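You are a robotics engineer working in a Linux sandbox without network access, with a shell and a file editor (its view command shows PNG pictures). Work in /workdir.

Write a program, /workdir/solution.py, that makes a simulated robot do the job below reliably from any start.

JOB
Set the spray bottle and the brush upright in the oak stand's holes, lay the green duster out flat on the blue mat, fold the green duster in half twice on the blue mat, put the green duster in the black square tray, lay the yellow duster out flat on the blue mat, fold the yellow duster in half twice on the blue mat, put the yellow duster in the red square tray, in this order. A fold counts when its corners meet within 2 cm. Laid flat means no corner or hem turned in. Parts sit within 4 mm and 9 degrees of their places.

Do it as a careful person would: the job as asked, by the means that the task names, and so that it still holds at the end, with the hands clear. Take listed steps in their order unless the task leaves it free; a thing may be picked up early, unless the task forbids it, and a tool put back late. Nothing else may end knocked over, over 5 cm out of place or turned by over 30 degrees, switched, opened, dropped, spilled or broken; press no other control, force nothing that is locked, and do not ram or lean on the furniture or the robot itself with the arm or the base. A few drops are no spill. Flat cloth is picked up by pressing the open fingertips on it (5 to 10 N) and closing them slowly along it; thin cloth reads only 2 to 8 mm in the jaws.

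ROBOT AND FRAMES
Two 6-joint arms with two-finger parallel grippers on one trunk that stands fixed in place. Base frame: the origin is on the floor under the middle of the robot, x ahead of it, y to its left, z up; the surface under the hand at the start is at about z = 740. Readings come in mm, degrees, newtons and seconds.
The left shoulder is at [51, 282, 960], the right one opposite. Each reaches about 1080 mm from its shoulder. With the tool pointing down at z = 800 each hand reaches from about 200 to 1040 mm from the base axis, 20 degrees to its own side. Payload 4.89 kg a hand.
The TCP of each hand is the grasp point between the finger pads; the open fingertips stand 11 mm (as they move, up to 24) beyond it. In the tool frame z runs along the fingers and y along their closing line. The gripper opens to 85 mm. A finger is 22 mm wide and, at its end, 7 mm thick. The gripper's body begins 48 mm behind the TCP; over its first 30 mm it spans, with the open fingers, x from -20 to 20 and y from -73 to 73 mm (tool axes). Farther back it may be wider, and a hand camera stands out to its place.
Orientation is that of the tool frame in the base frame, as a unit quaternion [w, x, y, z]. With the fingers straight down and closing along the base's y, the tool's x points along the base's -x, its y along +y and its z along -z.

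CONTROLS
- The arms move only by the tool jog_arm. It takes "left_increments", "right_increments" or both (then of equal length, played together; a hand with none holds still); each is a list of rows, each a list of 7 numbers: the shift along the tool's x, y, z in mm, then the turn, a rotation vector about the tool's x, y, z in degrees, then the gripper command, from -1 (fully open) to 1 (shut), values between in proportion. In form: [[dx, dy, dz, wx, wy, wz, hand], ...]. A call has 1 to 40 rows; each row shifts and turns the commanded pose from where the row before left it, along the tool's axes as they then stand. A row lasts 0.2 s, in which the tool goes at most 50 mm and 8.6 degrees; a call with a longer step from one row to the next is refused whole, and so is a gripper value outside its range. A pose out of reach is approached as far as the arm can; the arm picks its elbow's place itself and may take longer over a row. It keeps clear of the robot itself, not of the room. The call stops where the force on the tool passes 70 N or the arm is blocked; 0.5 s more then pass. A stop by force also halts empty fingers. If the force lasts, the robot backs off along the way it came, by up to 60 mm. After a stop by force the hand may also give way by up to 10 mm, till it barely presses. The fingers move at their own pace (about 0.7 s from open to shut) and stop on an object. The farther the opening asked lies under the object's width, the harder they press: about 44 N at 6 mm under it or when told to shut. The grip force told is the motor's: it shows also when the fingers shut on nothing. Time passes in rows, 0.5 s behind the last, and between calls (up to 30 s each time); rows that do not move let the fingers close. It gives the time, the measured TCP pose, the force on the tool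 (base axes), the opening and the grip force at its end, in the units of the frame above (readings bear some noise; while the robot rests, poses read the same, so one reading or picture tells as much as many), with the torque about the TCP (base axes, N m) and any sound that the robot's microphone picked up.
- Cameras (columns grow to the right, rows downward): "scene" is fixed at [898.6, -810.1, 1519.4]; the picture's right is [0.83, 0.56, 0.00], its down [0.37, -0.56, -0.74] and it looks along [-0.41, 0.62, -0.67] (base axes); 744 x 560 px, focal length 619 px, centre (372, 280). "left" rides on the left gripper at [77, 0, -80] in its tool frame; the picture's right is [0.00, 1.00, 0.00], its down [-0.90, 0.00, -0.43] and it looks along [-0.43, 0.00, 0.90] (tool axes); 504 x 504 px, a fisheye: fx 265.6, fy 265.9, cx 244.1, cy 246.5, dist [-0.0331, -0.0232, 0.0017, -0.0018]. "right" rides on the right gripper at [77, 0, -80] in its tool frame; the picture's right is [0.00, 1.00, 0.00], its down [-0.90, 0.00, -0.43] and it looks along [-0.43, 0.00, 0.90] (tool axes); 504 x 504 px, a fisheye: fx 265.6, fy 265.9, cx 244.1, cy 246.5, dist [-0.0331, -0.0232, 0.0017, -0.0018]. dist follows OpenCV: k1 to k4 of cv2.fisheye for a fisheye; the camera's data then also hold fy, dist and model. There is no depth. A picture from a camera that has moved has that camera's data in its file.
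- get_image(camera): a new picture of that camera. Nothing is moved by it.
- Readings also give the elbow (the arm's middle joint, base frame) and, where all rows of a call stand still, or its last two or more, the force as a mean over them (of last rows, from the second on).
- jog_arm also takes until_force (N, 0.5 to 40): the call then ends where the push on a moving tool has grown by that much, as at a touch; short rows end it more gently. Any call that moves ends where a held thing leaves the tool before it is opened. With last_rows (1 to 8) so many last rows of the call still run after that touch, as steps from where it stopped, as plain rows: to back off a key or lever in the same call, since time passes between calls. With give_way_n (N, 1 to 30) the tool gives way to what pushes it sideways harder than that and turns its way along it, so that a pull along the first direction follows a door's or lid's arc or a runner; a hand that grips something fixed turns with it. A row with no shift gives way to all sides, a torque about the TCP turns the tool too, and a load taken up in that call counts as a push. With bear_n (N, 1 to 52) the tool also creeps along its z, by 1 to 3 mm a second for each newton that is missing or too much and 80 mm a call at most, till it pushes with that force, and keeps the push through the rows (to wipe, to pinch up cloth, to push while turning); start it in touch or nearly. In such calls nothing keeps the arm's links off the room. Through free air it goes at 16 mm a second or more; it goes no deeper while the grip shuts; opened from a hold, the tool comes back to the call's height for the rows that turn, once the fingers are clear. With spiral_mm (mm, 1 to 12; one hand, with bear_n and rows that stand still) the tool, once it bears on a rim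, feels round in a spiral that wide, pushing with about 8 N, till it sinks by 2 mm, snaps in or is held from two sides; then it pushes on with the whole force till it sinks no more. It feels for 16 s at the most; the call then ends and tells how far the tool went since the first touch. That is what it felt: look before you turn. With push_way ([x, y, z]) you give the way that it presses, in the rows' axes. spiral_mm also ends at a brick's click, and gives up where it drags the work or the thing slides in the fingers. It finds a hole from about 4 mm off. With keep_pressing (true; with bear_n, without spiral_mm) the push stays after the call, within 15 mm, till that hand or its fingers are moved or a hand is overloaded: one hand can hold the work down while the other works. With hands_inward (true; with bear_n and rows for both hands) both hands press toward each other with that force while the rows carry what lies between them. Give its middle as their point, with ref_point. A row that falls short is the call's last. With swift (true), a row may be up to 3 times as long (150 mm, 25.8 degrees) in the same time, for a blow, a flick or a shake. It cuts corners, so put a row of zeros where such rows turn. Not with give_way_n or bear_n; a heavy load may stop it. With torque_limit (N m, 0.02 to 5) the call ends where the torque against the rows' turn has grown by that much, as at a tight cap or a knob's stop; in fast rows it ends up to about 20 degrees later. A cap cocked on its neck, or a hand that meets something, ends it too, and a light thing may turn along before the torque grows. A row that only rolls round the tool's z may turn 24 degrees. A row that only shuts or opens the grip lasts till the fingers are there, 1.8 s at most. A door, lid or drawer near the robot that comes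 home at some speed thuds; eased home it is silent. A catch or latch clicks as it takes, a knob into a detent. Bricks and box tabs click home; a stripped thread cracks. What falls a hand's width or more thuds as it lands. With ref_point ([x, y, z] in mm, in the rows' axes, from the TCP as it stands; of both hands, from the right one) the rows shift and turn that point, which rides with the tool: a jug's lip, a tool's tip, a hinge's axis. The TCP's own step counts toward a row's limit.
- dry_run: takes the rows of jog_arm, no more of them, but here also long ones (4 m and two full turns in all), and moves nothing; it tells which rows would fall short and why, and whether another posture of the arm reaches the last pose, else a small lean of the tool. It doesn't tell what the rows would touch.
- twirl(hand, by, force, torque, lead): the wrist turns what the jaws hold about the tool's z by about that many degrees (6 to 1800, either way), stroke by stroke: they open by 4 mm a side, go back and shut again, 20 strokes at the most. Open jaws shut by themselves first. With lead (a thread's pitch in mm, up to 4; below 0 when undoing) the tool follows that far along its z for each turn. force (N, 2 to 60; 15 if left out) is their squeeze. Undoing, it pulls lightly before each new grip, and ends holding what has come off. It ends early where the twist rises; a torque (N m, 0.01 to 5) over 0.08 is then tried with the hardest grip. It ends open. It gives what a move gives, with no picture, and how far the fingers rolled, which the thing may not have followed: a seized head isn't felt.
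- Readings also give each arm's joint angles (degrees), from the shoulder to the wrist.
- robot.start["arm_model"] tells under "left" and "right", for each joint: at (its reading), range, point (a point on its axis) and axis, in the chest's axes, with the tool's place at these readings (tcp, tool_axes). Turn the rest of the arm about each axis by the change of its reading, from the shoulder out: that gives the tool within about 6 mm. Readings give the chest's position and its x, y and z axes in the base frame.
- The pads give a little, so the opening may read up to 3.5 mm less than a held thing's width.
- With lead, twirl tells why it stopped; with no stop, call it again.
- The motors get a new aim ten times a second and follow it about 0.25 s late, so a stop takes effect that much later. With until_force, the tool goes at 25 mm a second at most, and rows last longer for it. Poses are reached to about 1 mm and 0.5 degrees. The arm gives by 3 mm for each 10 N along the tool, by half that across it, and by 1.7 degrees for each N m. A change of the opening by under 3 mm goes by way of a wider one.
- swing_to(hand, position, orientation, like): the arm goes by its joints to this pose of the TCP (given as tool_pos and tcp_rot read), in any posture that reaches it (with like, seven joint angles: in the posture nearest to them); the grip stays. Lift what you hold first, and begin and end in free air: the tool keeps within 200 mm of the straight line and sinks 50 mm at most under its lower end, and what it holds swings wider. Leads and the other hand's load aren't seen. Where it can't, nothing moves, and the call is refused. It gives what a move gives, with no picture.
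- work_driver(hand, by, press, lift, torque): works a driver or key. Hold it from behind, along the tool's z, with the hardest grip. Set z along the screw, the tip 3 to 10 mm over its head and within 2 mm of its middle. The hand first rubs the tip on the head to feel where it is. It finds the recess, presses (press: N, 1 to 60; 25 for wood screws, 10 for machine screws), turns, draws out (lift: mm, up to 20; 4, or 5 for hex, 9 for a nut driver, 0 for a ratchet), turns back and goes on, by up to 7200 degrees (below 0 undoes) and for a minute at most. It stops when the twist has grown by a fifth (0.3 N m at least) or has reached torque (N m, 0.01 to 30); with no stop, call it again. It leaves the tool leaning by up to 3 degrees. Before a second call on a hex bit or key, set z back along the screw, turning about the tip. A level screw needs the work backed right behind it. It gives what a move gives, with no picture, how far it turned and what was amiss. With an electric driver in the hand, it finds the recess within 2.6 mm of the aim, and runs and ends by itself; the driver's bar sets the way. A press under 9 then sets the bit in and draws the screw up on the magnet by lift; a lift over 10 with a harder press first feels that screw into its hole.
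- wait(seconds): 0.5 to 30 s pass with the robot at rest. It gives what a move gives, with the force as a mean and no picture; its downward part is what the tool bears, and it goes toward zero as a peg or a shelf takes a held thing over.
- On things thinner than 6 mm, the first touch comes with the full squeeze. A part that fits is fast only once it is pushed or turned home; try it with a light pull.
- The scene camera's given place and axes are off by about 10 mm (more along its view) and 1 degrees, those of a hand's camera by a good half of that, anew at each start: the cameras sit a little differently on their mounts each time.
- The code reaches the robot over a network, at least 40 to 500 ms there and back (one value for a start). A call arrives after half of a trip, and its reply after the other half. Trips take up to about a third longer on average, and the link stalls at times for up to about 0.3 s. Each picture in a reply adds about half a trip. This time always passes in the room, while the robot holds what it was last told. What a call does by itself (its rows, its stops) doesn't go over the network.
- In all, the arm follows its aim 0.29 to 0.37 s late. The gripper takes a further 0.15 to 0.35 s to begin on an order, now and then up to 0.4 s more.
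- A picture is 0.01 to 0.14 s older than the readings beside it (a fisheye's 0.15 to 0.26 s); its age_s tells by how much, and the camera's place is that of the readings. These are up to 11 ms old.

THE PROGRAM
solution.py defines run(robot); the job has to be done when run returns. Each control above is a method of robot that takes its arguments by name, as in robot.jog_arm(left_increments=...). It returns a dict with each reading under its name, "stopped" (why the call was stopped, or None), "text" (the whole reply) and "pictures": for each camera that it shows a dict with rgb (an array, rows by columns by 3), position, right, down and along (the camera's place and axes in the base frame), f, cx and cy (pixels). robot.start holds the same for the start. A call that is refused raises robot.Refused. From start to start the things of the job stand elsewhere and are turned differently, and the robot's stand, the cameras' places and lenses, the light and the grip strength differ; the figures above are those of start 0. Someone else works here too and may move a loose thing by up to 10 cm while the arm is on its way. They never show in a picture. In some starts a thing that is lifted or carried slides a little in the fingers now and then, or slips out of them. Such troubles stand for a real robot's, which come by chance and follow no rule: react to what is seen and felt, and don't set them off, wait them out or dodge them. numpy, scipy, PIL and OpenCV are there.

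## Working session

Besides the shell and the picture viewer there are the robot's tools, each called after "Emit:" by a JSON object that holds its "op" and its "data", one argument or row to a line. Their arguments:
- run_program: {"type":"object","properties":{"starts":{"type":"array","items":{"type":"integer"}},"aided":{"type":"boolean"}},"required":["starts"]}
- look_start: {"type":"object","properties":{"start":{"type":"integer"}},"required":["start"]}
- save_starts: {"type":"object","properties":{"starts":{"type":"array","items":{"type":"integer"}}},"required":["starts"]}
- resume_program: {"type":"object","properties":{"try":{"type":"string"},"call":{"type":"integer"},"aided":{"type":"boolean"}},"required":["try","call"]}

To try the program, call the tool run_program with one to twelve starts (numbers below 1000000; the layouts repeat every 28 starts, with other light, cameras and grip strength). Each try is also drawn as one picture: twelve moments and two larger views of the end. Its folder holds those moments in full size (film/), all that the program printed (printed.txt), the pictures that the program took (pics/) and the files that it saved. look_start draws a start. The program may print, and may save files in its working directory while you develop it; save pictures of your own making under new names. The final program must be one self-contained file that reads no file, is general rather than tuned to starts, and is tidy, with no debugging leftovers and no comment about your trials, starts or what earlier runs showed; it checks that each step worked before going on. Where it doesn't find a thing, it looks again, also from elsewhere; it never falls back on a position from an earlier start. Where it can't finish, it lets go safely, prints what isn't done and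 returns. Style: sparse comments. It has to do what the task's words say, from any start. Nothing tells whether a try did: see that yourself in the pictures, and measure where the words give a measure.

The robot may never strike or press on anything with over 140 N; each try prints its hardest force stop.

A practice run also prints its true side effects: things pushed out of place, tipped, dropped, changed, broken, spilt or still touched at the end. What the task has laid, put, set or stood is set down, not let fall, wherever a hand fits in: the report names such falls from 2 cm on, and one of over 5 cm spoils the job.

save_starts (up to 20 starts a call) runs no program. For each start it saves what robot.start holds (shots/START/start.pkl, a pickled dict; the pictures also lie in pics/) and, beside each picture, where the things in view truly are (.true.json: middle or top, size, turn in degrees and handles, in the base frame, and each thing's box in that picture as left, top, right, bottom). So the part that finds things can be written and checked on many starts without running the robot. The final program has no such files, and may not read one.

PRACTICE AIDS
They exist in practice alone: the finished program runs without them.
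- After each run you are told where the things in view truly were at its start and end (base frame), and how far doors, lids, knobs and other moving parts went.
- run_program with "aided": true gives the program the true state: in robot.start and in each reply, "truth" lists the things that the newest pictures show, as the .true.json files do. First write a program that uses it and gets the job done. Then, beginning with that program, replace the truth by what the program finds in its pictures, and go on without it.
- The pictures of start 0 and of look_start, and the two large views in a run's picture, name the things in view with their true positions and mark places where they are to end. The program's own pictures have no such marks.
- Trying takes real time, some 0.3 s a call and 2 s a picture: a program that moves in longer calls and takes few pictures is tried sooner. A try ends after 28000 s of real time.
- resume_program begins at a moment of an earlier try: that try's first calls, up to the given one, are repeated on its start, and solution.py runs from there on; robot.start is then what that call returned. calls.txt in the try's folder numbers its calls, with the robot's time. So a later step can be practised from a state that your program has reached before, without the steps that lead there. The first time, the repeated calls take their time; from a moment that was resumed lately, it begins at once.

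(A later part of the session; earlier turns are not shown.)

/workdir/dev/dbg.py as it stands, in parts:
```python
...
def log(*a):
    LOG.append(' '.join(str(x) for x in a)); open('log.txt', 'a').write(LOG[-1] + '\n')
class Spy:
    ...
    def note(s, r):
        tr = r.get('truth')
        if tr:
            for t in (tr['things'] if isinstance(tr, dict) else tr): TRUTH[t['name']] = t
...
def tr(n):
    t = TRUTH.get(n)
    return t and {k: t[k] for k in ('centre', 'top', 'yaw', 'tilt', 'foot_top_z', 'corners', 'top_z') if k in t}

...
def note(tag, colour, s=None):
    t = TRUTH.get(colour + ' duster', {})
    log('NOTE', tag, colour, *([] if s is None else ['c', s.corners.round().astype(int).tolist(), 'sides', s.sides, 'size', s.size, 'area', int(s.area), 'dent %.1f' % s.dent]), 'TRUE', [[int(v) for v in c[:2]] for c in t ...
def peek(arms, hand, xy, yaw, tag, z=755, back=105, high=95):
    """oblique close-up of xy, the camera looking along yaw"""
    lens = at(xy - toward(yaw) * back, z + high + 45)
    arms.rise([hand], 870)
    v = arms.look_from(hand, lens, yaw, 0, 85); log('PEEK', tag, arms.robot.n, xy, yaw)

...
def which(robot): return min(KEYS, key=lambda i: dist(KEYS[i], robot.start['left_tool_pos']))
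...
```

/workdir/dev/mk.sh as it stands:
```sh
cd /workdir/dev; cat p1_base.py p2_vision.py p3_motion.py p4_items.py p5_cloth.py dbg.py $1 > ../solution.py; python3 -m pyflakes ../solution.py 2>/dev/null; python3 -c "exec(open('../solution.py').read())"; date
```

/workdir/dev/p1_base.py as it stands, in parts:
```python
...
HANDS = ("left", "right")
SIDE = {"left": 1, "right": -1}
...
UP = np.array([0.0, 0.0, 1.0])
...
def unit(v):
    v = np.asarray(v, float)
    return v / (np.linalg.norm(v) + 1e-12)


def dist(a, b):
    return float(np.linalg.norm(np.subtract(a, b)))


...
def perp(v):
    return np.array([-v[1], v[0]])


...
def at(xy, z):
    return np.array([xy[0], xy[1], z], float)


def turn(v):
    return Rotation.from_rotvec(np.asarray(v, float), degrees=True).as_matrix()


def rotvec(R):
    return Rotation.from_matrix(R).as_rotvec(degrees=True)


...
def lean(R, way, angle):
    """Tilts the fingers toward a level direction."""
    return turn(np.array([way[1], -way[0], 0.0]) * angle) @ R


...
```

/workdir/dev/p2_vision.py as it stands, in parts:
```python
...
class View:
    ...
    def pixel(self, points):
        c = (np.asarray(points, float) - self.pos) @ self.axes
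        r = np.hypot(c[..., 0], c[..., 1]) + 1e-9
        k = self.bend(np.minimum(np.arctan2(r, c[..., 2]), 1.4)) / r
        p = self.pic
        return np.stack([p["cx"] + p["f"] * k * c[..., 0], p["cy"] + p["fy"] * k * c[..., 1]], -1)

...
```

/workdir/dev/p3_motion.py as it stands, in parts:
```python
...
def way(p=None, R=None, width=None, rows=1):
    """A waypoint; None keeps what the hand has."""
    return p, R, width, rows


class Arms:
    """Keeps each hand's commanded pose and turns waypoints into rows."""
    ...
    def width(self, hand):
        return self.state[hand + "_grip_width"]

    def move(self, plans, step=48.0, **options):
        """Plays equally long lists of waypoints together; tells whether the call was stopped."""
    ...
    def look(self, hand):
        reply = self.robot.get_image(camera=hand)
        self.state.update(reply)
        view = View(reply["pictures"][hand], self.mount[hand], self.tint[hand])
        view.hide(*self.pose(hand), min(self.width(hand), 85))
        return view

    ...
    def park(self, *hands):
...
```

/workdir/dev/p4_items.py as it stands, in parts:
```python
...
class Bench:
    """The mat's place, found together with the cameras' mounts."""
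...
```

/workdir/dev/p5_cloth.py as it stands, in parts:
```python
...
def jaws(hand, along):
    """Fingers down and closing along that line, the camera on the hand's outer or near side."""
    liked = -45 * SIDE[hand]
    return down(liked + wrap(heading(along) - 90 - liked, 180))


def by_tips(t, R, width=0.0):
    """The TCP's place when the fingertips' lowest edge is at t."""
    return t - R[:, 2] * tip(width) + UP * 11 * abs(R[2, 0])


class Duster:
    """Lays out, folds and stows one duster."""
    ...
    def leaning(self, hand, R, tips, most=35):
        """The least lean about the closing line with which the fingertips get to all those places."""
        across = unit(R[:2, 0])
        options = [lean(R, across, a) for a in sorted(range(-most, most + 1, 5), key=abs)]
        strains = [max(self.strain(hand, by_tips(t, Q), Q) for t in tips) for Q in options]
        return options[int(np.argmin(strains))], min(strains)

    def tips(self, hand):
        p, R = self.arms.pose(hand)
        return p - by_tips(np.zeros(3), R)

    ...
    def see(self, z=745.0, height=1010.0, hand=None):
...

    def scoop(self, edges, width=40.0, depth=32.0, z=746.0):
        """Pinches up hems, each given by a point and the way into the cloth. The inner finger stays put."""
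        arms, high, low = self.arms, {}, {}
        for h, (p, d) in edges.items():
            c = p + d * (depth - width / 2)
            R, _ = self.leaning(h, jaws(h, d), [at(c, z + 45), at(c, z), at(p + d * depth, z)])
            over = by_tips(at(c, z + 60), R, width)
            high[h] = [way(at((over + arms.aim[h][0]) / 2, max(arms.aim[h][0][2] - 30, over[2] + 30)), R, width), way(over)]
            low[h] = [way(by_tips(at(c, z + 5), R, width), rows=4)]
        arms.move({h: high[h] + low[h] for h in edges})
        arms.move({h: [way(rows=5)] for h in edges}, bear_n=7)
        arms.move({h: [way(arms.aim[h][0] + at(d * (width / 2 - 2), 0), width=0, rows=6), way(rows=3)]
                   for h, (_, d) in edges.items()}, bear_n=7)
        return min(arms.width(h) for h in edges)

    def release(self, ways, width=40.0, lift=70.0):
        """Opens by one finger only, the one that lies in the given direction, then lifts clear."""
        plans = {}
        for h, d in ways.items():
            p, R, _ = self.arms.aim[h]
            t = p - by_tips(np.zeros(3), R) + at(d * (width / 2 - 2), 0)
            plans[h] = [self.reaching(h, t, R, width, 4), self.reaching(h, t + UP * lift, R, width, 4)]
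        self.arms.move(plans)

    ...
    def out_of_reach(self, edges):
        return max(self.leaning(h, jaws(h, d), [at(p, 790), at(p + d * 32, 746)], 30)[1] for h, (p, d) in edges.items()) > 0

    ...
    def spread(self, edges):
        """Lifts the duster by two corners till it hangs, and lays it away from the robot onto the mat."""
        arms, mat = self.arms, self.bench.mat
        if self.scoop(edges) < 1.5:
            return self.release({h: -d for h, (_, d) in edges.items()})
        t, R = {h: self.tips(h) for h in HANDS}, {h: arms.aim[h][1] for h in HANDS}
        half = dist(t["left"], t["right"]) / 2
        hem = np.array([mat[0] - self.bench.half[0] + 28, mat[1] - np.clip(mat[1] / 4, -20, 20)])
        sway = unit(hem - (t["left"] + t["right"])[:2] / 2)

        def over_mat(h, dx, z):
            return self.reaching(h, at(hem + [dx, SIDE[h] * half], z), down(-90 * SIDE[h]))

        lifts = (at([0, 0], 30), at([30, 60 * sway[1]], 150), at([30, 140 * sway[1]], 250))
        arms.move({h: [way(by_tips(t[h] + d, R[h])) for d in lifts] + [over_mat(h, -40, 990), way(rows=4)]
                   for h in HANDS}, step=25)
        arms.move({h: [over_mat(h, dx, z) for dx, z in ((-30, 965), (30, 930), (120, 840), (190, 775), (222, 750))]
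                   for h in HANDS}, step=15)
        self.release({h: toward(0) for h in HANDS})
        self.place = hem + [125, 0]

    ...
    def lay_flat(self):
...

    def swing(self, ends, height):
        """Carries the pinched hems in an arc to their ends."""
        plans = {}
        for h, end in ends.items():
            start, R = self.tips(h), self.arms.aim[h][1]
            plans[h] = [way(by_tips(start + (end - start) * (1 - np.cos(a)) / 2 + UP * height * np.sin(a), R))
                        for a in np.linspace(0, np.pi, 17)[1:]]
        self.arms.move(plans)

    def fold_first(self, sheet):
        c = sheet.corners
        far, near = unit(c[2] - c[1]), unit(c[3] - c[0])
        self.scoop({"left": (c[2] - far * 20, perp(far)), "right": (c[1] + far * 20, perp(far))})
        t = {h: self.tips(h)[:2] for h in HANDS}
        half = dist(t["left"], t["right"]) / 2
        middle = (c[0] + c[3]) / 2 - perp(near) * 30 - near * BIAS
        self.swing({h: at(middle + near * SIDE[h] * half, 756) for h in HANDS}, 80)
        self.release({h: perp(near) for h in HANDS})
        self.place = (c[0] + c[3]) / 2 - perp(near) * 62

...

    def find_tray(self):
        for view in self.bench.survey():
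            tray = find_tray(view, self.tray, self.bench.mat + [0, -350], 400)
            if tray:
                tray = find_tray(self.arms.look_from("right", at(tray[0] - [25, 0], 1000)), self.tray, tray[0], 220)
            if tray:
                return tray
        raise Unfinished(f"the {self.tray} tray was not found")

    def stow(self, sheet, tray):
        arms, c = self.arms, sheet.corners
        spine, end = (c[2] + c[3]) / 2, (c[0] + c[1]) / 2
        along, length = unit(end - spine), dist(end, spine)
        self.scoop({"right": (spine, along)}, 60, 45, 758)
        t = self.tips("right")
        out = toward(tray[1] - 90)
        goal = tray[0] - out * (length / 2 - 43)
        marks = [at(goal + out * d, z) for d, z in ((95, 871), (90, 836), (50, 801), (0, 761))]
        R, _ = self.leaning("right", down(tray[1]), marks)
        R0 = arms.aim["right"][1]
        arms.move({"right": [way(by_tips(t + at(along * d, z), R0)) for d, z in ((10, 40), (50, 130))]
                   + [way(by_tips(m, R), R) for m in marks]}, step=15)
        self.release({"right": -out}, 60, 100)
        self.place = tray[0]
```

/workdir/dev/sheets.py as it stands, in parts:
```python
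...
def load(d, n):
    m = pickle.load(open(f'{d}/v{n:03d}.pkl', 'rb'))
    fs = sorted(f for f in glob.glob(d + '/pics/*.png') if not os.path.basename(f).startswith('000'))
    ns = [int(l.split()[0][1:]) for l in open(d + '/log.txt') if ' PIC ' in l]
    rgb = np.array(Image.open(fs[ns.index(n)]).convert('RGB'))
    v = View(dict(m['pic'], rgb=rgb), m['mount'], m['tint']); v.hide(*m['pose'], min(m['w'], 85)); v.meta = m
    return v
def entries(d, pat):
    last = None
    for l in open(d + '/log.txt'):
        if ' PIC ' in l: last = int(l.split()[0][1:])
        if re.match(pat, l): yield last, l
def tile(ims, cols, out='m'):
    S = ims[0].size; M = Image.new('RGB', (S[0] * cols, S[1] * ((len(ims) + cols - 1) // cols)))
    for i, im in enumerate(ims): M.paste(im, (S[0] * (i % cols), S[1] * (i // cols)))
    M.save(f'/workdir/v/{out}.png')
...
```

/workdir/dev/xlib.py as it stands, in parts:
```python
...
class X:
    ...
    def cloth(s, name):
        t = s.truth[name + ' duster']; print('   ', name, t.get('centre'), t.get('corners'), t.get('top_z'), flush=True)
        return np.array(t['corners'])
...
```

```bash
cd /workdir/runs && cat 014_start4/log.txt | cut -c1-220 | sed -n 18,80p
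```

```text
#18 t=37.9 look_from:462<see:735<lay_flat:814  | l [725.1, 325.0, 930.7] F[0.3, -0.3, -0.2] w85.2  
#19 PIC left look_from:463<see:735<lay_flat:814
#20 t=40.4 look_from:462<see:735<lay_flat:814  | l [603.1, 328.6, 990.8] F[0.0, -0.2, 0.2] w85.2  
#21 PIC left look_from:463<see:735<lay_flat:814
NOTE sheet green c [[486, 194], [677, 205], [657, 458], [468, 443]] sides [191.  253.5 189.3 249.7] size [197.7 279. ] area 48530 dent 13.1 TRUE [[683, 210], [659, 459], [467, 443], [485, 191]] 777.0
#22 t=46.8 scoop:751<spread:790<lay_flat:822  | l [479.9, 421.9, 774.0] F[-0.8, 0.4, -0.5] w40.6 | r [497.5, 215.6, 773.8] F[-0.3, -0.2, -0.8] w39.9  
#23 t=48.6 scoop:752<spread:790<lay_flat:822 {'bear_n': 7} | l [480.5, 422.9, 765.3] F[0.0, -1.5, 5.2] w40.7 | r [498.5, 215.5, 764.9] F[0.4, -0.7, 7.8] w41.2  
#24 t=51.2 scoop:753<spread:790<lay_flat:822 {'bear_n': 7} | l [497.6, 424.4, 767.6] F[-2.7, 0.0, 7.4] w8.0 | r [515.0, 216.9, 767.6] F[-2.8, -0.1, 7.8] w7.3  
#25 t=57.5 spread:801<lay_flat:822  | l [464.6, 101.3, 1011.7] F[-0.9, -0.5, -0.7] w6.3 | r [464.0, -109.4, 1010.0] F[0.4, 0.9, -0.4] w6.4  
#26 t=63.5 spread:803<lay_flat:822  | l [725.8, 100.3, 772.4] F[-0.3, 0.4, 0.5] w6.3 | r [726.0, -109.0, 772.1] F[-0.2, -0.4, 0.9] w6.5  
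#27 t=65.9 release:764<spread:805<lay_flat:822  | l [744.1, 99.9, 841.5] F[1.1, -0.1, 0.2] w40.4 | r [743.6, -109.0, 842.5] F[0.3, 0.2, -0.2] w40.5  
#28 t=67.2 rise:473<park:478<see:732<lay_flat:814  | r [743.6, -108.8, 898.5] F[0.1, 0.2, 0.7] w40.5  
#29 t=70.4 park:480<see:732<lay_flat:814  | r [398.2, -519.7, 996.4] F[0.6, 0.2, -0.2] w85.5  
#30 t=71.4 rise:473<see:734<lay_flat:814  | l [744.0, 100.5, 858.2] F[0.1, -0.2, -0.2] w40.4  
#31 t=74.8 look_from:462<see:735<lay_flat:814  | l [671.8, -2.9, 929.6] F[0.9, 0.1, 0.3] w84.9  
#32 PIC left look_from:463<see:735<lay_flat:814
NOTE sheet green c [[509, -136], [762, -135], [759, 124], [503, 125]] sides [253.5 258.5 255.5 261.6] size [265.3 268. ] area 66435 dent 8.5 TRUE [[762, -135], [755, 122], [504, 124], [510, -138]] 754.0
#33 t=80.7 scoop:751  | l [747.9, 103.4, 771.1] F[1.2, 0.0, -0.3] w40.3 | r [751.3, -115.5, 772.7] F[0.7, 0.4, 0.5] w39.6  
#34 t=82.6 scoop:752 {'bear_n': 7} | l [748.6, 103.5, 766.8] F[-0.7, 1.2, 6.6] w41.4 | r [751.5, -115.5, 767.1] F[-0.8, -1.2, 8.7] w40.2  
#35 t=85.2 scoop:753 {'bear_n': 7} | l [730.8, 102.1, 769.8] F[-0.8, -1.6, 7.7] w2.8 | r [734.3, -115.8, 769.0] F[1.9, -0.1, 7.6] w6.0  
#36 PIC left both:941
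SHOT scooped left
#37 PIC right both:941
SHOT scooped right
#38 t=88.1   | l [686.7, 102.7, 835.2] F[0.0, -0.4, -0.9] w2.4 | r [689.2, -114.5, 834.7] F[0.7, -0.3, 0.0] w5.3  
#39 PIC left both:941
SHOT arc left
#40 PIC right both:941
SHOT arc right
NOTE arc green TRUE [[689, -140], [687, 123], [506, 124], [512, -137]] 834.0
#41 t=90.8   | l [613.5, 103.8, 854.8] F[-0.3, -0.5, 0.4] w2.4 | r [615.1, -115.1, 853.9] F[-0.3, 0.5, -0.3] w5.3  
#42 PIC left both:941
SHOT arc left
#43 PIC right both:941
SHOT arc right
NOTE arc green TRUE [[640, -128], [648, 131], [506, 124], [512, -137]] 854.0
#44 t=93.4   | l [550.5, 104.6, 824.3] F[-0.4, -0.4, -1.0] w2.4 | r [553.5, -113.1, 824.5] F[-0.2, 0.9, 0.0] w5.3  
#45 PIC left both:941
SHOT arc left
#46 PIC right both:941
SHOT arc right
NOTE arc green TRUE [[622, -130], [627, 132], [506, 124], [512, -137]] 823.0
#47 t=95.9   | l [533.9, 105.0, 781.7] F[0.3, 0.5, -0.3] w2.4 | r [537.4, -113.4, 781.1] F[0.8, 0.1, 0.4] w5.3  
#48 PIC left both:941
SHOT arc left
#49 PIC right both:941
SHOT arc right
NOTE arc green TRUE [[621, -130], [628, 131], [510, 125], [511, -136]] 781.0
#50 t=98.6   | l [515.9, 104.2, 781.7] F[0.0, 0.3, 0.7] w40.2 | r [518.8, -113.6, 781.0] F[0.4, 0.0, 0.5] w40.1  
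#51 PIC left both:941
SHOT open left
#52 PIC right both:941
SHOT open right
#53 t=101.3   | l [515.8, 104.1, 841.3] F[-0.1, 0.2, -0.4] w40.2 | r [518.8, -112.9, 840.9] F[-0.2, 0.6, -0.7] w40.1  
#54 PIC left both:941
SHOT up left
#55 PIC right both:941
SHOT up right
#56 t=103.2 rise:473<park:478<see:732  | r [519.0, -114.4, 899.3] F[-0.3, -0.2, 0.9] w40.1  
#57 t=106.2 park:480<see:732  | r [396.5, -520.3, 998.1] F[0.6, -0.7, 0.1] w84.6  
#58 t=107.2 rise:473<see:734  | l [515.2, 104.3, 858.1] F[0.9, -0.1, 1.2] w40.2  
#59 t=110.6 look_from:462<see:735  | l [609.9, -3.8, 908.5] F[-0.3, 0.4, -0.3] w84.8  
#60 PIC left look_from:463<see:735
```

```bash
cd /workdir/dev && python3 - <<'EOF'
s = open('p5_cloth.py').read()
a = s.index('    def swing(self'); b = s.index('    def find_tray(self')
new = '''    def carry_over(self, ends, onward, height, tilt):
        """Carries pinched hems over in an arc, the fingers turning toward the crease, and slips the fingers out."""
        arms, plans = self.arms, {}
        for h, end in ends.items():
            start, R0 = self.tips(h), arms.aim[h][1]
            spin = rotvec(R0.T @ lean(jaws(h, onward), -onward, tilt))
            arc = [(start + (end - start) * (1 - np.cos(a)) / 2 + UP * height * np.sin(a), R0 @ turn(spin * min(1, a / 2)))
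                   for a in np.linspace(0, np.pi, 17)[1:]]
            plans[h] = [way(by_tips(t, R), R) for t, R in arc] + [way(rows=2)]
        arms.move(plans)
        for h in ends:
            p, R, _ = arms.aim[h]
            opening = arms.width(h) + 15
            p = p + R[:, 1] * np.sign(R[2, 1]) * 8
            plans[h] = [way(p, None, opening, 4), way(p + at(onward * 45, 10), rows=4), way(p + at(onward * 45, 90))]
        arms.move(plans)

    def fold_first(self, sheet):
        c = sheet.corners
        far, near = unit(c[2] - c[1]), unit(c[3] - c[0])
        self.scoop({"left": (c[2] - far * P['in1'], perp(far)), "right": (c[1] + far * P['in1'], perp(far))}, 28, 20)
        half = dist(self.tips("left"), self.tips("right")) / 2
        middle = (c[0] + c[3]) / 2 - perp(near) * P['short1'] - near * P['bias']
        self.carry_over({h: at(middle + near * SIDE[h] * half, P['z1']) for h in HANDS}, perp(near), P['arc1'], P['tilt1'])
        self.place = (c[0] + c[3]) / 2 - perp(near) * 62

    def fold_second(self, sheet):
        c = sheet.corners
        along = unit(c[0] - c[3])
        start, end = c[3] + perp(along) * P['in2'], c[0] + perp(along) * P['in2']
        self.scoop({"left": (start, along)}, P['w2'], P['d2'], 752)
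        self.carry_over({"left": at(end - along * (P['d2'] + P['short2']), P['z2'])}, along, P['arc2'], P['tilt2'])
        self.place = (c[0] + c[1]) / 2 - along * 62

'''
s = s[:a] + new + s[b:]
s = s.replace("[at(p, 790), at(p + d * 32, 746)], 30)[1]", "[at(p, 790), at(p + d * 20, 746)])[1]")
s = s.replace("def scoop(self, edges, width=40.0, depth=32.0, z=746.0)", "def scoop(self, edges, width=28.0, depth=20.0, z=746.0)")
s = s.replace("goal = tray[0] - out * (length / 2 - 43)", "goal = tray[0] - out * (length / 2 - 35)")
s = s.replace("(222, 750))", "(232, 750))")
open('p5_cloth.py', 'w').write(s)
EOF
cat > m_cloth.py <<'EOF'
P = dict(in1=32, short1=20, bias=0, z1=762, arc1=105, tilt1=30, in2=55, w2=44, d2=32, short2=0, z2=770, arc2=100, tilt2=30)
VAR = {}
COLS = (('green', 'black'), ('yellow', 'red'))
def peeks(arms, s, tag):
    peek(arms, 'right', s.corners[0], 0, tag); peek(arms, 'right', s.corners[0], 90, tag)
def run(robot):
    P.update(VAR.get(which(robot), {})); log('PAR', P)
    arms = Arms(Spy(robot))
    bench = Bench(arms)
    for colour, tray in COLS:
        try:
            d = Duster(arms, bench, colour, tray)
            s = d.lay_flat()
            d.fold_first(s)
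            s = d.see(750, 990); note('fold1', colour, s)
            d.fold_second(s)
            t = d.find_tray()
            s = d.see(758, 950, 'right'); note('fold2', colour, s)
            peeks(arms, s, 'fold2')
            d.stow(s, t)
            s = d.see(760, 950, 'right'); note('stow', colour, s); log('tray', t, tr('duster tray ' + tray))
            peeks(arms, s, 'stow')
            print(colour, 'ok', arms.state['t'])
        except (Unfinished, Blocked) as e:
            print('FAIL', e); log('FAIL', e); break
    arms.park(*HANDS)
EOF
sh mk.sh m_cloth.py
```

```text
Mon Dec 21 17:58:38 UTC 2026
```

Emit:
{"op": "run_program", "data": {
  "starts": [0,1,13,23],
  "aided": true
}}

```text
start 0: the program ran to its end; ended at 336 s after 148 calls; force stops 0; side effects: none; picture: runs/016_start0/film.png
truly, at the start (base frame, mm): oak stand middle [600.0, -470.0, 756.0], turned 178.0 degrees; spray bottle middle [474.0, -480.0, 790.0], turned -56.0 degrees; dusting brush middle [416.0, -438.0, 780.0], turned -108.0 degrees; green duster middle [512.0, 360.0, 751.0]; blue mat top [635.0, 45.0, 742.0], turned -90.0 degrees; duster tray black top [513.0, -275.0, 744.0], turned -26.0 degrees; yellow duster middle [791.0, 385.0, 753.0]; duster tray red top [757.0, -238.0, 744.0], turned -95.0 degrees; square tray middle [513.0, -275.0, 750.0], turned -26.0 degrees; spacer frame middle [620.0, -905.0, 754.0], turned -90.0 degrees
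truly, at the end (base frame, mm): oak stand middle [600.0, -470.0, 756.0], turned 178.0 degrees; spray bottle middle [474.0, -480.0, 790.0], turned -56.0 degrees; dusting brush middle [416.0, -438.0, 780.0], turned -108.0 degrees; green duster middle [513.0, -262.0, 762.0]; blue mat top [635.0, 45.0, 742.0], turned -90.0 degrees; duster tray black top [513.0, -275.0, 744.0], turned -26.0 degrees; yellow duster middle [754.0, -234.0, 758.0]; duster tray red top [757.0, -237.0, 744.0], turned -95.0 degrees; square tray middle [513.0, -275.0, 750.0], turned -26.0 degrees
green ok 160.3
yellow ok 331.6

start 1: the program ran to its end; ended at 198 s after 85 calls; force stops 0; side effects: none; picture: runs/016_start1/film.png
truly, at the start (base frame, mm): oak stand middle [843.0, -395.0, 756.0], turned -157.0 degrees; spray bottle middle [712.0, -357.0, 790.0], turned 68.0 degrees; dusting brush middle [867.0, -310.0, 780.0], turned -89.0 degrees; green duster middle [713.0, 480.0, 751.0]; blue mat top [835.0, 95.0, 742.0], turned -90.0 degrees; duster tray black top [724.0, -200.0, 744.0], turned -100.0 degrees; yellow duster middle [1002.0, 448.0, 753.0]; duster tray red top [944.0, -188.0, 744.0], turned -87.0 degrees; square tray middle [724.0, -200.0, 750.0], turned -100.0 degrees; square tray middle [944.0, -188.0, 750.0], turned -87.0 degrees
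truly, at the end (base frame, mm): oak stand middle [843.0, -395.0, 756.0], turned -157.0 degrees; spray bottle middle [712.0, -357.0, 790.0], turned 68.0 degrees; dusting brush middle [867.0, -310.0, 780.0], turned -89.0 degrees; green duster middle [721.0, -198.0, 760.0]; blue mat top [835.0, 95.0, 742.0], turned -90.0 degrees; duster tray black top [724.0, -200.0, 744.0], turned -100.0 degrees; yellow duster middle [1002.0, 448.0, 753.0]; duster tray red top [944.0, -188.0, 744.0], turned -87.0 degrees
green ok 178.4
FAIL the yellow duster was not found

start 13: the program ran to its end; ended at 297 s after 122 calls; force stops 0; side effects: none; picture: runs/016_start13/film.png
truly, at the start (base frame, mm): oak stand middle [979.0, -520.0, 756.0], turned 66.0 degrees; spray bottle middle [811.0, -515.0, 790.0], turned 94.0 degrees; dusting brush middle [734.0, -461.0, 780.0], turned -69.0 degrees; green duster middle [716.0, 314.0, 751.0]; blue mat top [835.0, -5.0, 742.0], turned -90.0 degrees; duster tray black top [726.0, -300.0, 744.0], turned -95.0 degrees; yellow duster middle [982.0, 350.0, 753.0]; duster tray red top [955.0, -321.0, 744.0], turned -77.0 degrees; square tray middle [726.0, -300.0, 750.0], turned -95.0 degrees
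truly, at the end (base frame, mm): oak stand middle [979.0, -520.0, 756.0], turned 66.0 degrees; spray bottle middle [811.0, -515.0, 790.0], turned 94.0 degrees; dusting brush middle [734.0, -461.0, 780.0], turned -69.0 degrees; green duster middle [724.0, -301.0, 763.0]; blue mat top [835.0, -5.0, 742.0], turned -90.0 degrees; duster tray black top [726.0, -300.0, 744.0], turned -95.0 degrees; yellow duster middle [794.0, 11.0, 747.0]; duster tray red top [955.0, -321.0, 744.0], turned -77.0 degrees
green ok 175.8
FAIL stopped in row 8 (right hand): the held thing left the tool; the commanded pose is now the measured one

start 23: the program ran to its end; ended at 197 s after 86 calls; force stops 0; side effects: none; picture: runs/016_start23/film.png
truly, at the start (base frame, mm): oak stand middle [743.0, -518.0, 756.0], turned 179.0 degrees; spray bottle middle [854.0, -437.0, 790.0], turned -143.0 degrees; dusting brush middle [701.0, -449.0, 780.0], turned -20.0 degrees; green duster middle [734.0, 358.0, 751.0]; blue mat top [835.0, -5.0, 742.0], turned -90.0 degrees; duster tray black top [723.0, -304.0, 744.0], turned -84.0 degrees; yellow duster middle [1023.0, 313.0, 753.0]; duster tray red top [965.0, -291.0, 744.0], turned -83.0 degrees; square tray middle [723.0, -304.0, 750.0], turned -84.0 degrees; square tray middle [965.0, -291.0, 750.0], turned -83.0 degrees
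truly, at the end (base frame, mm): oak stand middle [743.0, -518.0, 756.0], turned 179.0 degrees; spray bottle middle [854.0, -437.0, 790.0], turned -143.0 degrees; dusting brush middle [701.0, -449.0, 780.0], turned -20.0 degrees; green duster middle [722.0, -299.0, 758.0]; blue mat top [835.0, -5.0, 742.0], turned -90.0 degrees; duster tray black top [723.0, -304.0, 744.0], turned -84.0 degrees; yellow duster middle [1023.0, 313.0, 753.0]; duster tray red top [965.0, -291.0, 744.0], turned -83.0 degrees
green ok 178.2
FAIL the yellow duster was not found
```

```bash
cd /workdir/dev && for s in 0 1 13 23; do echo == $s; grep -E "NOTE|FAIL" ../runs/016_start$s/log.txt | sed 's/TRUE.*\]\]//' | cut -c1-200; done; tail -4 ../runs/016_start13/log.txt | cut -c1-300; python3 sheets.py '016_start*' 'NOTE (fold|stow)' 160 755 6 250
```

```text
== 0
NOTE sheet green c [[433, 225], [624, 245], [591, 497], [402, 472]] sides [191.3 253.6 191.1 249.5] size [198.1 281.6] area 48675 dent 13.7  777.0
NOTE sheet green c [[458, -98], [715, -97], [715, 160], [457, 165]] sides [256.5 257.  258.  262.5] size [265. 268.] area 66226 dent 9.0  754.0
NOTE fold1 green c [[442, -91], [576, -96], [578, 174], [448, 162]] sides [134.6 270.  130.6 252.6] size [136.2 274.9] area 34523 dent 5.8  762.0
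NOTE fold2 green c [[454, -106], [574, -84], [560, 35], [437, 71]] sides [122.  119.8 127.6 177.1] size [149.5 200.8] area 20967 dent 8.5  781.0
NOTE stow green c [[426, -291], [519, -342], [600, -266], [504, -179]] sides [105.6 111.4 129.6 136.5] size [157.6 152.5] area 16699 dent 2.0  796.0
NOTE sheet yellow c [[713, 267], [874, 254], [881, 506], [705, 515]] sides [161.1 252.1 175.8 248.1] size [177.9 290.6] area 45229 dent 3.7  778.0
NOTE sheet yellow c [[523, -142], [759, -84], [700, 154], [452, 104]] sides [243.7 245.2 253.6 255.9] size [262.1 265.7] area 63791 dent 9.7  749.0
NOTE sheet yellow c [[452, -93], [708, -92], [715, 161], [459, 164]] sides [255.5 253.6 256.5 256.6] size [261.5 270.8] area 65581 dent 6.4  753.0
NOTE fold1 yellow c [[440, -88], [569, -94], [575, 178], [439, 163]] sides [129.1 272.1 136.8 251. ] size [140.2 276.2] area 35067 dent 3.3  763.0
NOTE fold2 yellow c [[443, -99], [580, -103], [571, 28], [434, 32]] sides [137.1 131.5 137.2 131.8] size [142.  148.9] area 18795 dent 3.2  785.0
NOTE stow yellow c [[680, -290], [808, -318], [827, -197], [698, -161]] sides [131.2 122.7 134.8 129.7] size [147.4 139.7] area 17574 dent 9.0  788.0
== 1
NOTE sheet green c [[637, 342], [829, 368], [792, 617], [604, 591]] sides [193.2 252.  190.3 251.2] size [198.6 280.3] area 48715 dent 13.9  777.0
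NOTE sheet green c [[667, -58], [920, -59], [921, 195], [664, 202]] sides [253.5 254.  257.1 259.5] size [262.7 267.5] area 65827 dent 6.0  755.0
NOTE fold1 green c [[656, -54], [786, -56], [786, 214], [655, 196]] sides [130.  270.  131.7 250.5] size [133.6 274. ] area 33552 dent 5.4  760.0
NOTE fold2 green c [[659, -66], [793, -70], [786, 65], [662, 74]] sides [134.1 135.2 123.9 140.5] size [140. 144.] area 18268 dent 3.6  782.0
NOTE stow green c [[652, -253], [777, -290], [794, -158], [674, -125]] sides [129.7 133.1 124.  129.7] size [147.5 137.3] area 17652 dent 3.8  788.0
FAIL the yellow duster was not found
== 13
NOTE sheet green c [[617, 192], [809, 181], [819, 434], [627, 441]] sides [192.8 253.2 192.1 248.7] size [198.3 278.8] area 48671 dent 13.8  777.0
NOTE sheet green c [[659, -127], [913, -135], [921, 124], [665, 134]] sides [254.1 259.1 256.2 261.1] size [265.2 266.4] area 66238 dent 7.7  753.0
NOTE fold1 green c [[643, -119], [780, -127], [791, 141], [660, 136]] sides [137.2 268.2 131.1 255.6] size [139. 273.] area 34624 dent 6.0  762.0
NOTE fold2 green c [[645, -130], [774, -116], [777, -6], [660, 17]] sides [129.8 110.  119.2 147.8] size [134.3 150.6] area 17579 dent 8.2  792.0
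NOTE stow green c [[646, -342], [738, -382], [793, -258], [673, -247]] sides [ 99.6 135.7 120.7  98.5] size [138.9 146. ] area 14630 dent 10.4  800.0
NOTE sheet yellow c [[935, 216], [1094, 240], [1042, 487], [868, 455]] sides [160.4 251.8 177.3 248.8] size [178.9 289.6] area 45362 dent 3.7  778.0
NOTE sheet yellow c [[674, 166], [920, 192], [898, 439], [646, 415]] sides [247.4 248.1 253.2 250.1] size [260.3 256.6] area 63628 dent 4.5  752.0
NOTE sheet yellow c [[685, -135], [910, -133], [903, 120], [646, 120]] sides [225.  253.1 257.  258. ] size [261.2 266.1] area 62384 dent 8.0  764.0
NOTE sheet yellow c [[693, -164], [940, -128], [911, 123], [659, 92]] sides [249.7 252.1 254.1 258.7] size [262.3 265.8] area 64956 dent 7.6  750.0
FAIL stopped in row 8 (right hand): the held thing left the tool; the commanded pose is now the measured one
== 23
NOTE sheet green c [[647, 229], [838, 236], [823, 489], [634, 478]] sides [191.3 253.4 190.  249.4] size [197.7 278.1] area 48486 dent 13.3  777.0
NOTE sheet green c [[662, -129], [914, -133], [920, 126], [664, 130]] sides [252.  258.6 256.  258.5] size [262.8 265.1] area 65498 dent 7.5  758.0
NOTE fold1 green c [[649, -125], [780, -129], [785, 139], [656, 124]] sides [131.1 268.  129.3 249.6] size [133.1 271.3] area 33463 dent 6.5  760.0
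NOTE fold2 green c [[650, -143], [780, -149], [780, -15], [658, -5]] sides [130.1 134.5 122.4 138.7] size [132.9 144.1] area 17864 dent 2.7  777.0
NOTE stow green c [[673, -377], [794, -372], [778, -237], [662, -240]] sides [121.1 135.9 116.  137.4] size [137.9 142.2] area 17079 dent 7.7  782.0
FAIL the yellow duster was not found
#120 t=292.7 carry_over:834<fold_first:848  | l [833.7, 80.0, 858.7] F[0.0, 1.1, 0.5] w2.9 | r [855.1, -105.6, 860.2] F[-0.2, -0.1, -0.7] w0.0 stopped in row 8 (right hand): the held thing left the tool; the commanded pose is now the 
FAIL stopped in row 8 (right hand): the held thing left the tool; the commanded pose is now the measured one
#121 t=293.9 rise:473<park:478  | l [833.8, 79.2, 899.1] F[0.0, 0.4, -0.5] w2.9 | r [854.6, -106.1, 899.7] F[0.2, -0.5, -0.4] w0.0  
#122 t=297.3 park:480  | l [432.5, 400.8, 1002.3] F[-0.1, 1.3, 0.1] w84.8 | r [400.6, -517.0, 999.4] F[-1.1, -0.3, -0.5] w85.3  
```

View /workdir/v/m.png

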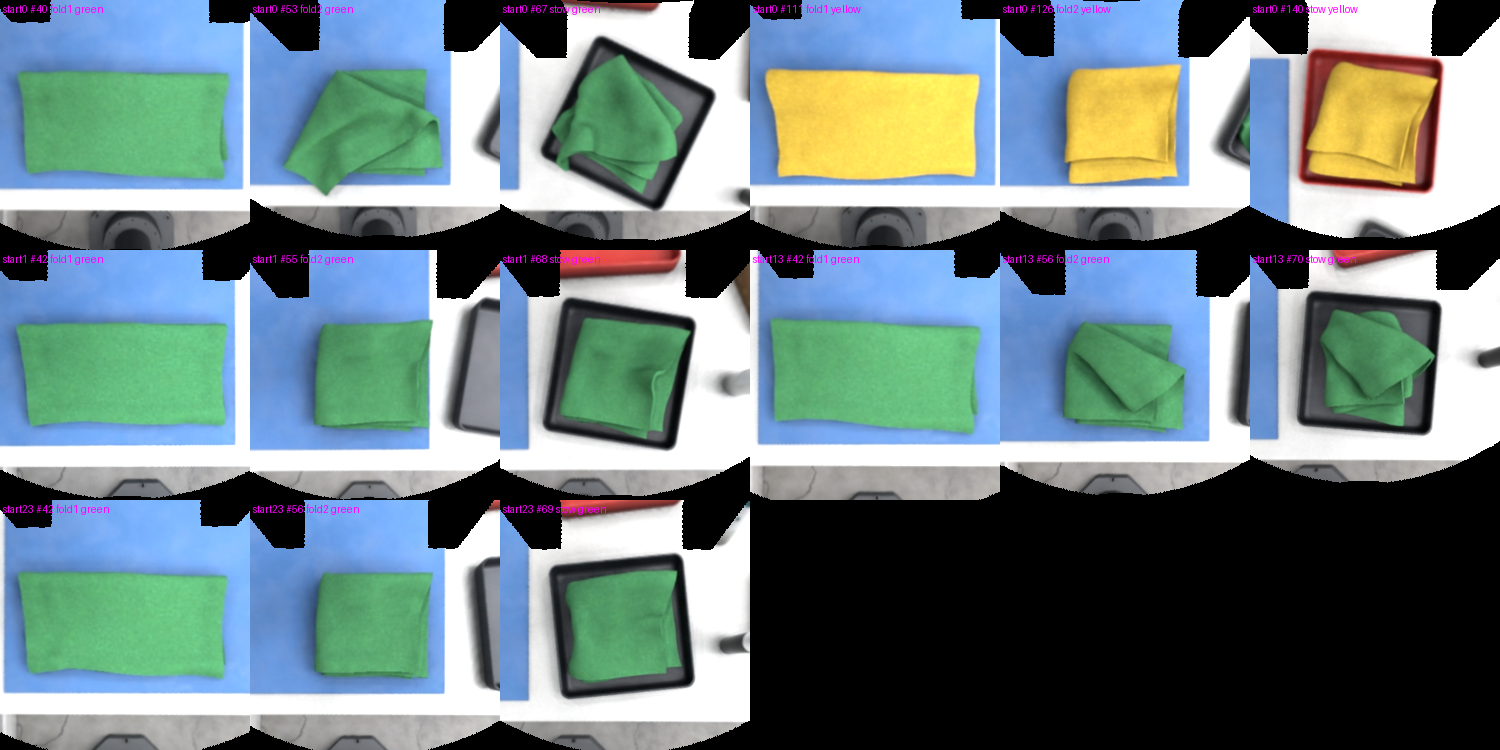

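```bash
cd /workdir/runs && for s in 0 1 13 23; do echo == $s; grep -E "fold_second" 016_start$s/log.txt | sed "s/<fold_second:[0-9]*//; s/{'bear_n': 7}//" | cut -c1-150; done; echo; grep -E "fold_first" 016_start13/log.txt | tail -4| cut -c1-250; grep -E "see" 016_start1/log.txt | tail -8 | cut -c1-150
```

```text
== 0
#41 t=98.4 scoop:751  | l [502.7, 151.7, 777.2] F[-0.4, -0.5, -0.2] w44.6  
#42 t=100.2 scoop:752  | l [502.7, 151.5, 768.7] F[-1.3, -0.7, 7.5] w44.8  
#43 t=102.7 scoop:753  | l [502.3, 132.5, 772.4] F[0.0, 1.7, 7.1] w6.6  
#44 t=107.0 carry_over:834  | l [497.4, -73.2, 788.5] F[-0.2, 0.5, -0.2] w5.6  
#45 t=109.8 carry_over:840  | l [495.4, -108.5, 882.7] F[-0.3, 0.3, -0.9] w20.9  
#112 t=266.4 scoop:751  | l [493.9, 153.2, 777.3] F[-0.1, -0.4, -0.9] w43.7  
#113 t=268.1 scoop:752  | l [493.7, 152.9, 769.1] F[-0.9, 0.4, 6.3] w43.7  
#114 t=270.6 scoop:753  | l [494.1, 133.7, 771.6] F[-0.2, 3.1, 6.9] w8.5  
#115 t=275.0 carry_over:834  | l [493.2, -67.2, 788.2] F[0.0, 0.0, 1.8] w7.5  
#116 t=277.7 carry_over:840  | l [495.0, -105.0, 882.4] F[-0.4, -0.9, 0.0] w22.5  
== 1
#43 t=113.3 scoop:751  | l [708.5, 186.5, 776.1] F[0.6, -0.1, -0.4] w44.0  
#44 t=115.1 scoop:752  | l [709.3, 186.4, 769.2] F[-1.3, -0.4, 6.3] w44.0  
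#45 t=117.8 scoop:753  | l [710.1, 167.2, 772.6] F[0.8, 2.1, 6.1] w8.0  
#46 t=122.3 carry_over:834  | l [709.8, -34.9, 787.5] F[0.7, -0.9, 0.9] w7.2  
#47 t=125.2 carry_over:840  | l [709.2, -71.9, 882.2] F[-0.4, 0.2, 0.2] w22.7  
== 13
#43 t=108.8 scoop:751  | l [715.9, 123.4, 779.1] F[-0.8, -0.1, -0.1] w43.9  
#44 t=110.7 scoop:752  | l [715.8, 123.0, 768.8] F[-0.7, 1.2, 6.5] w44.3  
#45 t=113.3 scoop:753  | l [715.1, 104.0, 773.0] F[0.3, 1.9, 8.6] w4.9  
#46 t=118.0 carry_over:834  | l [700.2, -104.2, 786.8] F[0.7, 0.4, -0.3] w4.3  
#47 t=120.5 carry_over:840  | l [694.7, -132.3, 798.8] F[-0.9, 0.2, 0.3] w19.6  
== 23
#43 t=110.3 scoop:751  | l [710.5, 112.0, 776.2] F[-0.3, 0.5, -0.7] w43.6  
#44 t=112.1 scoop:752  | l [710.6, 111.8, 769.0] F[-1.3, -0.7, 5.5] w44.4  
#45 t=114.8 scoop:753  | l [711.0, 93.3, 771.5] F[0.1, 1.6, 5.3] w8.4  
#46 t=119.3 carry_over:834  | l [703.4, -107.3, 789.1] F[0.3, 0.2, 1.1] w7.3  
#47 t=121.9 carry_over:840  | l [701.0, -121.6, 797.0] F[0.3, 0.4, 0.2] w22.9  

#117 t=286.1 scoop:751<fold_first:845  | l [909.1, 91.3, 776.3] F[0.4, 0.5, -0.2] w27.9 | r [932.1, -111.6, 778.5] F[0.0, 0.2, -0.1] w27.6  
#118 t=287.9 scoop:752<fold_first:845 {'bear_n': 7} | l [909.0, 90.6, 769.2] F[-0.2, 0.7, 7.3] w27.9 | r [931.4, -104.8, 770.3] F[-1.1, -1.4, 7.8] w28.1  
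#119 t=290.6 scoop:753<fold_first:845 {'bear_n': 7} | l [897.6, 89.4, 769.9] F[1.3, 0.7, 6.3] w2.9 | r [919.9, -104.9, 770.7] F[1.4, 0.3, 7.9] w1.7  
#120 t=292.7 carry_over:834<fold_first:848  | l [833.7, 80.0, 858.7] F[0.0, 1.1, 0.5] w2.9 | r [855.1, -105.6, 860.2] F[-0.2, -0.1, -0.7] w0.0 stopped in row 8 (right hand): the held thing left the tool; the commanded pose is now the 
#77 t=186.4 look_from:462<see:735<lay_flat:814  | l [875.6, 422.8, 928.4] F[-0.2, -0.4, -0.2] w84.8  
#78 PIC left look_from:463<see:735<lay_flat:814
#79 t=188.7 look_from:462<see:735<lay_flat:814  | l [915.4, 445.7, 989.3] F[-0.3, 0.4, -0.2] w84.8  
#80 PIC left look_from:463<see:735<lay_flat:814
#81 t=191.1 look_from:462<see:735<lay_flat:814  | l [888.9, 393.1, 1059.6] F[0.1, -0.5, -0.5] w84.8  
#82 PIC left look_from:463<see:735<lay_flat:814
#83 t=193.9 look_from:462<see:735<lay_flat:814  | l [853.0, 229.7, 1087.7] F[0.5, 0.5, 0.7] w84.8  
#84 PIC left look_from:463<see:735<lay_flat:814
```

```bash
cd /workdir/dev && python3 - <<'EOF'
import sys; sys.argv=['x']
exec(open('sheets.py').read().split("if __name__")[0])
ims=[]
for d,col in (('016_start0',1),('016_start1',0),('016_start23',0)):
    d='/workdir/runs/'+d
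    es=list(entries(d,'PEEK'))[4*col:4*col+4]
    for n,l in es:
        v=load(d,n)
        xy = np.array([float(x) for x in re.findall(r'\[(.*?)\]', l)[0].split()]); u = v.pixel(at(xy, 755)).astype(int); r=75
        im = Image.fromarray(np.uint8(np.clip(v.rgb * 330, 0, 255))).crop((u[0]-r,u[1]-r,u[0]+r,u[1]+r)).resize((330,330), Image.LANCZOS)
        ImageDraw.Draw(im).text((3,3), d[-7:]+' '+l[5:16]+l[-4:], fill=(255,0,255)); ims.append(im)
tile(ims,4)
EOF
```

```text
(no output)
```

View /workdir/v/m.png

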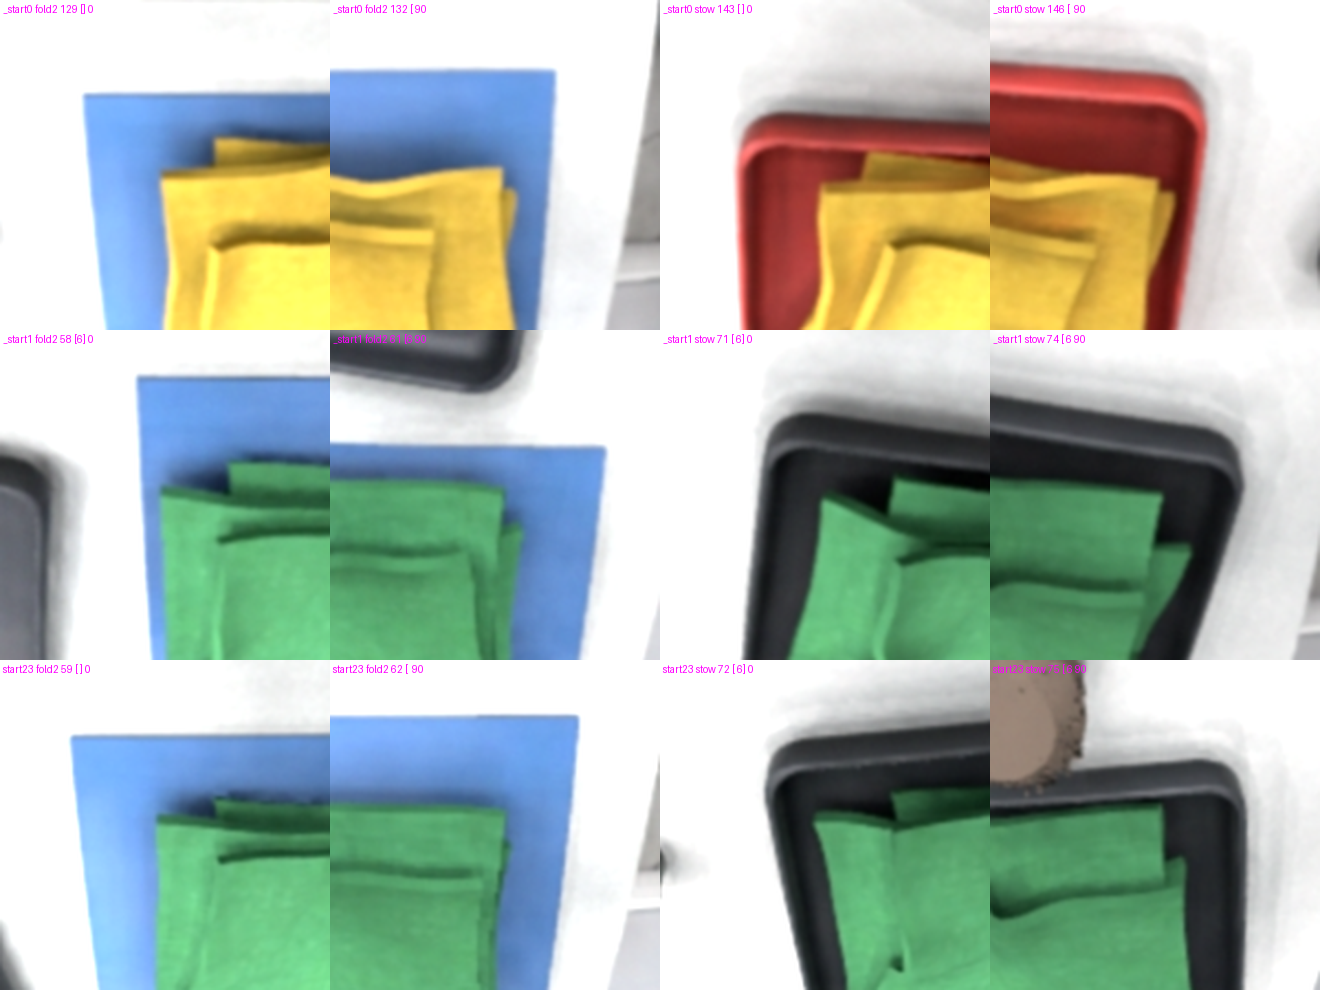

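```bash
cd /workdir/dev && python3 - <<'EOF'
s = open('p5_cloth.py').read()
a = s.index('    def scoop(self'); b = s.index('    def release(self')
new = '''    def scoop(self, edges, width=30.0, depth=22.0, z=746.0, tilt=0.0, force=7):
        """Pinches up hems, each given by a point and the way into the cloth. The inner finger stays put."""
        arms, high, low = self.arms, {}, {}
        for h, (p, d) in edges.items():
            c = p + d * (depth - width / 2)
            R, _ = self.leaning(h, lean(jaws(h, d), d, tilt), [at(c, z + 45), at(c, z), at(p + d * depth, z)])
            over = by_tips(at(c, z + 60), R, width)
            high[h] = [way(at((over + arms.aim[h][0]) / 2, max(arms.aim[h][0][2] - 30, over[2] + 30)), R, width), way(over)]
            low[h] = [way(by_tips(at(c, z + 5), R, width), rows=4)]
        arms.move({h: high[h] + low[h] for h in edges})
        arms.move({h: [way(rows=5)] for h in edges}, bear_n=force)
        shot(arms, edges, 'pressed')
        arms.move({h: [way(arms.aim[h][0] + at(d * (width / 2 - 2), 0), width=0, rows=6), way(rows=3)]
                   for h, (_, d) in edges.items()}, bear_n=force)
        shot(arms, edges, 'closed')
        return min(arms.width(h) for h in edges)

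'''
s = s[:a] + new + s[b:]
s = s.replace("perp(far))}, 28, 20)", "perp(far))})")
s = s.replace("P['w2'], P['d2'], 752)", "P['w2'], P['d2'], 750, P['t2'], P['f2'])")
s = s.replace("""        arms.move(plans)
        for h in ends:
            p, R, _ = arms.aim[h]
            opening""", """        if SHOTS:
            arms.move({h: w[:4] + [way(rows=2)] for h, w in plans.items()}); shot(arms, ends, 'lifted')
            plans = {h: w[4:] for h, w in plans.items()}
        arms.move(plans); shot(arms, ends, 'over')
        for h in ends:
            p, R, _ = arms.aim[h]
            opening""")
open('p5_cloth.py', 'w').write(s)
open('dbg.py','a').write('''
SHOTS = []
def shot(arms, hands, tag):
    if SHOTS:
        for h in hands: arms.look(h); log('SHOT', tag, h, arms.width(h))
''')
EOF
cat shots.py
cat > m_f2.py <<'EOF'
P = dict(in1=32, short1=29, bias=8, z1=762, arc1=105, tilt1=30, in2=58, w2=44, d2=32, t2=10, f2=7, short2=0, z2=770, arc2=100, tilt2=25)
VAR = {0: {}, 2: dict(t2=12, w2=32, d2=22), 4: dict(t2=20, w2=32, d2=22), 5: dict(t2=8, w2=50, d2=40), 8: dict(t2=0, w2=32, d2=22, f2=10), 9: dict(t2=16, w2=40, d2=28, f2=9)}
def peeks(arms, s, tag):
    peek(arms, 'right', s.corners[0], 0, tag); peek(arms, 'right', s.corners[0], 90, tag)
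def run(robot):
    P.update(VAR.get(which(robot), {})); log('PAR', P)
    arms = Arms(Spy(robot))
    bench = Bench(arms); colour = 'green'
    d = Duster(arms, bench, colour, 'black')
    s = d.lay_flat()
    d.fold_first(s)
    s = d.see(750, 990); note('fold1', colour, s)
    SHOTS.append(1)
    d.fold_second(s)
    SHOTS.clear()
    s = d.see(758, 950, 'right'); note('fold2', colour, s)
    peeks(arms, s, 'fold2')
EOF
sh mk.sh m_f2.py
```

```text
from sheets import *
ims = []; cols = int(sys.argv[3]); S = int(sys.argv[4]); box = tuple(map(int, sys.argv[5].split(',')))
for d in sorted(glob.glob('/workdir/runs/' + sys.argv[1])):
  for h in HANDS:
    for n, l in entries(d, sys.argv[2]):
        v = load(d, n)
        if v.meta['hand'] != h: continue
        im = Image.fromarray(np.uint8(np.clip(v.rgb * 1.15, 0, 1) ** .8 * 255)).crop(box).resize((S, S * (box[3] - box[1]) // (box[2] - box[0])), Image.LANCZOS)
        ImageDraw.Draw(im).text((3, 3), f'{d.split("_")[-1]} #{n} ' + ' '.join(l.split()[1:3]), fill=(255, 0, 255)); ims.append(im)
tile(ims, cols)
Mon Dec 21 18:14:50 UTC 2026
```

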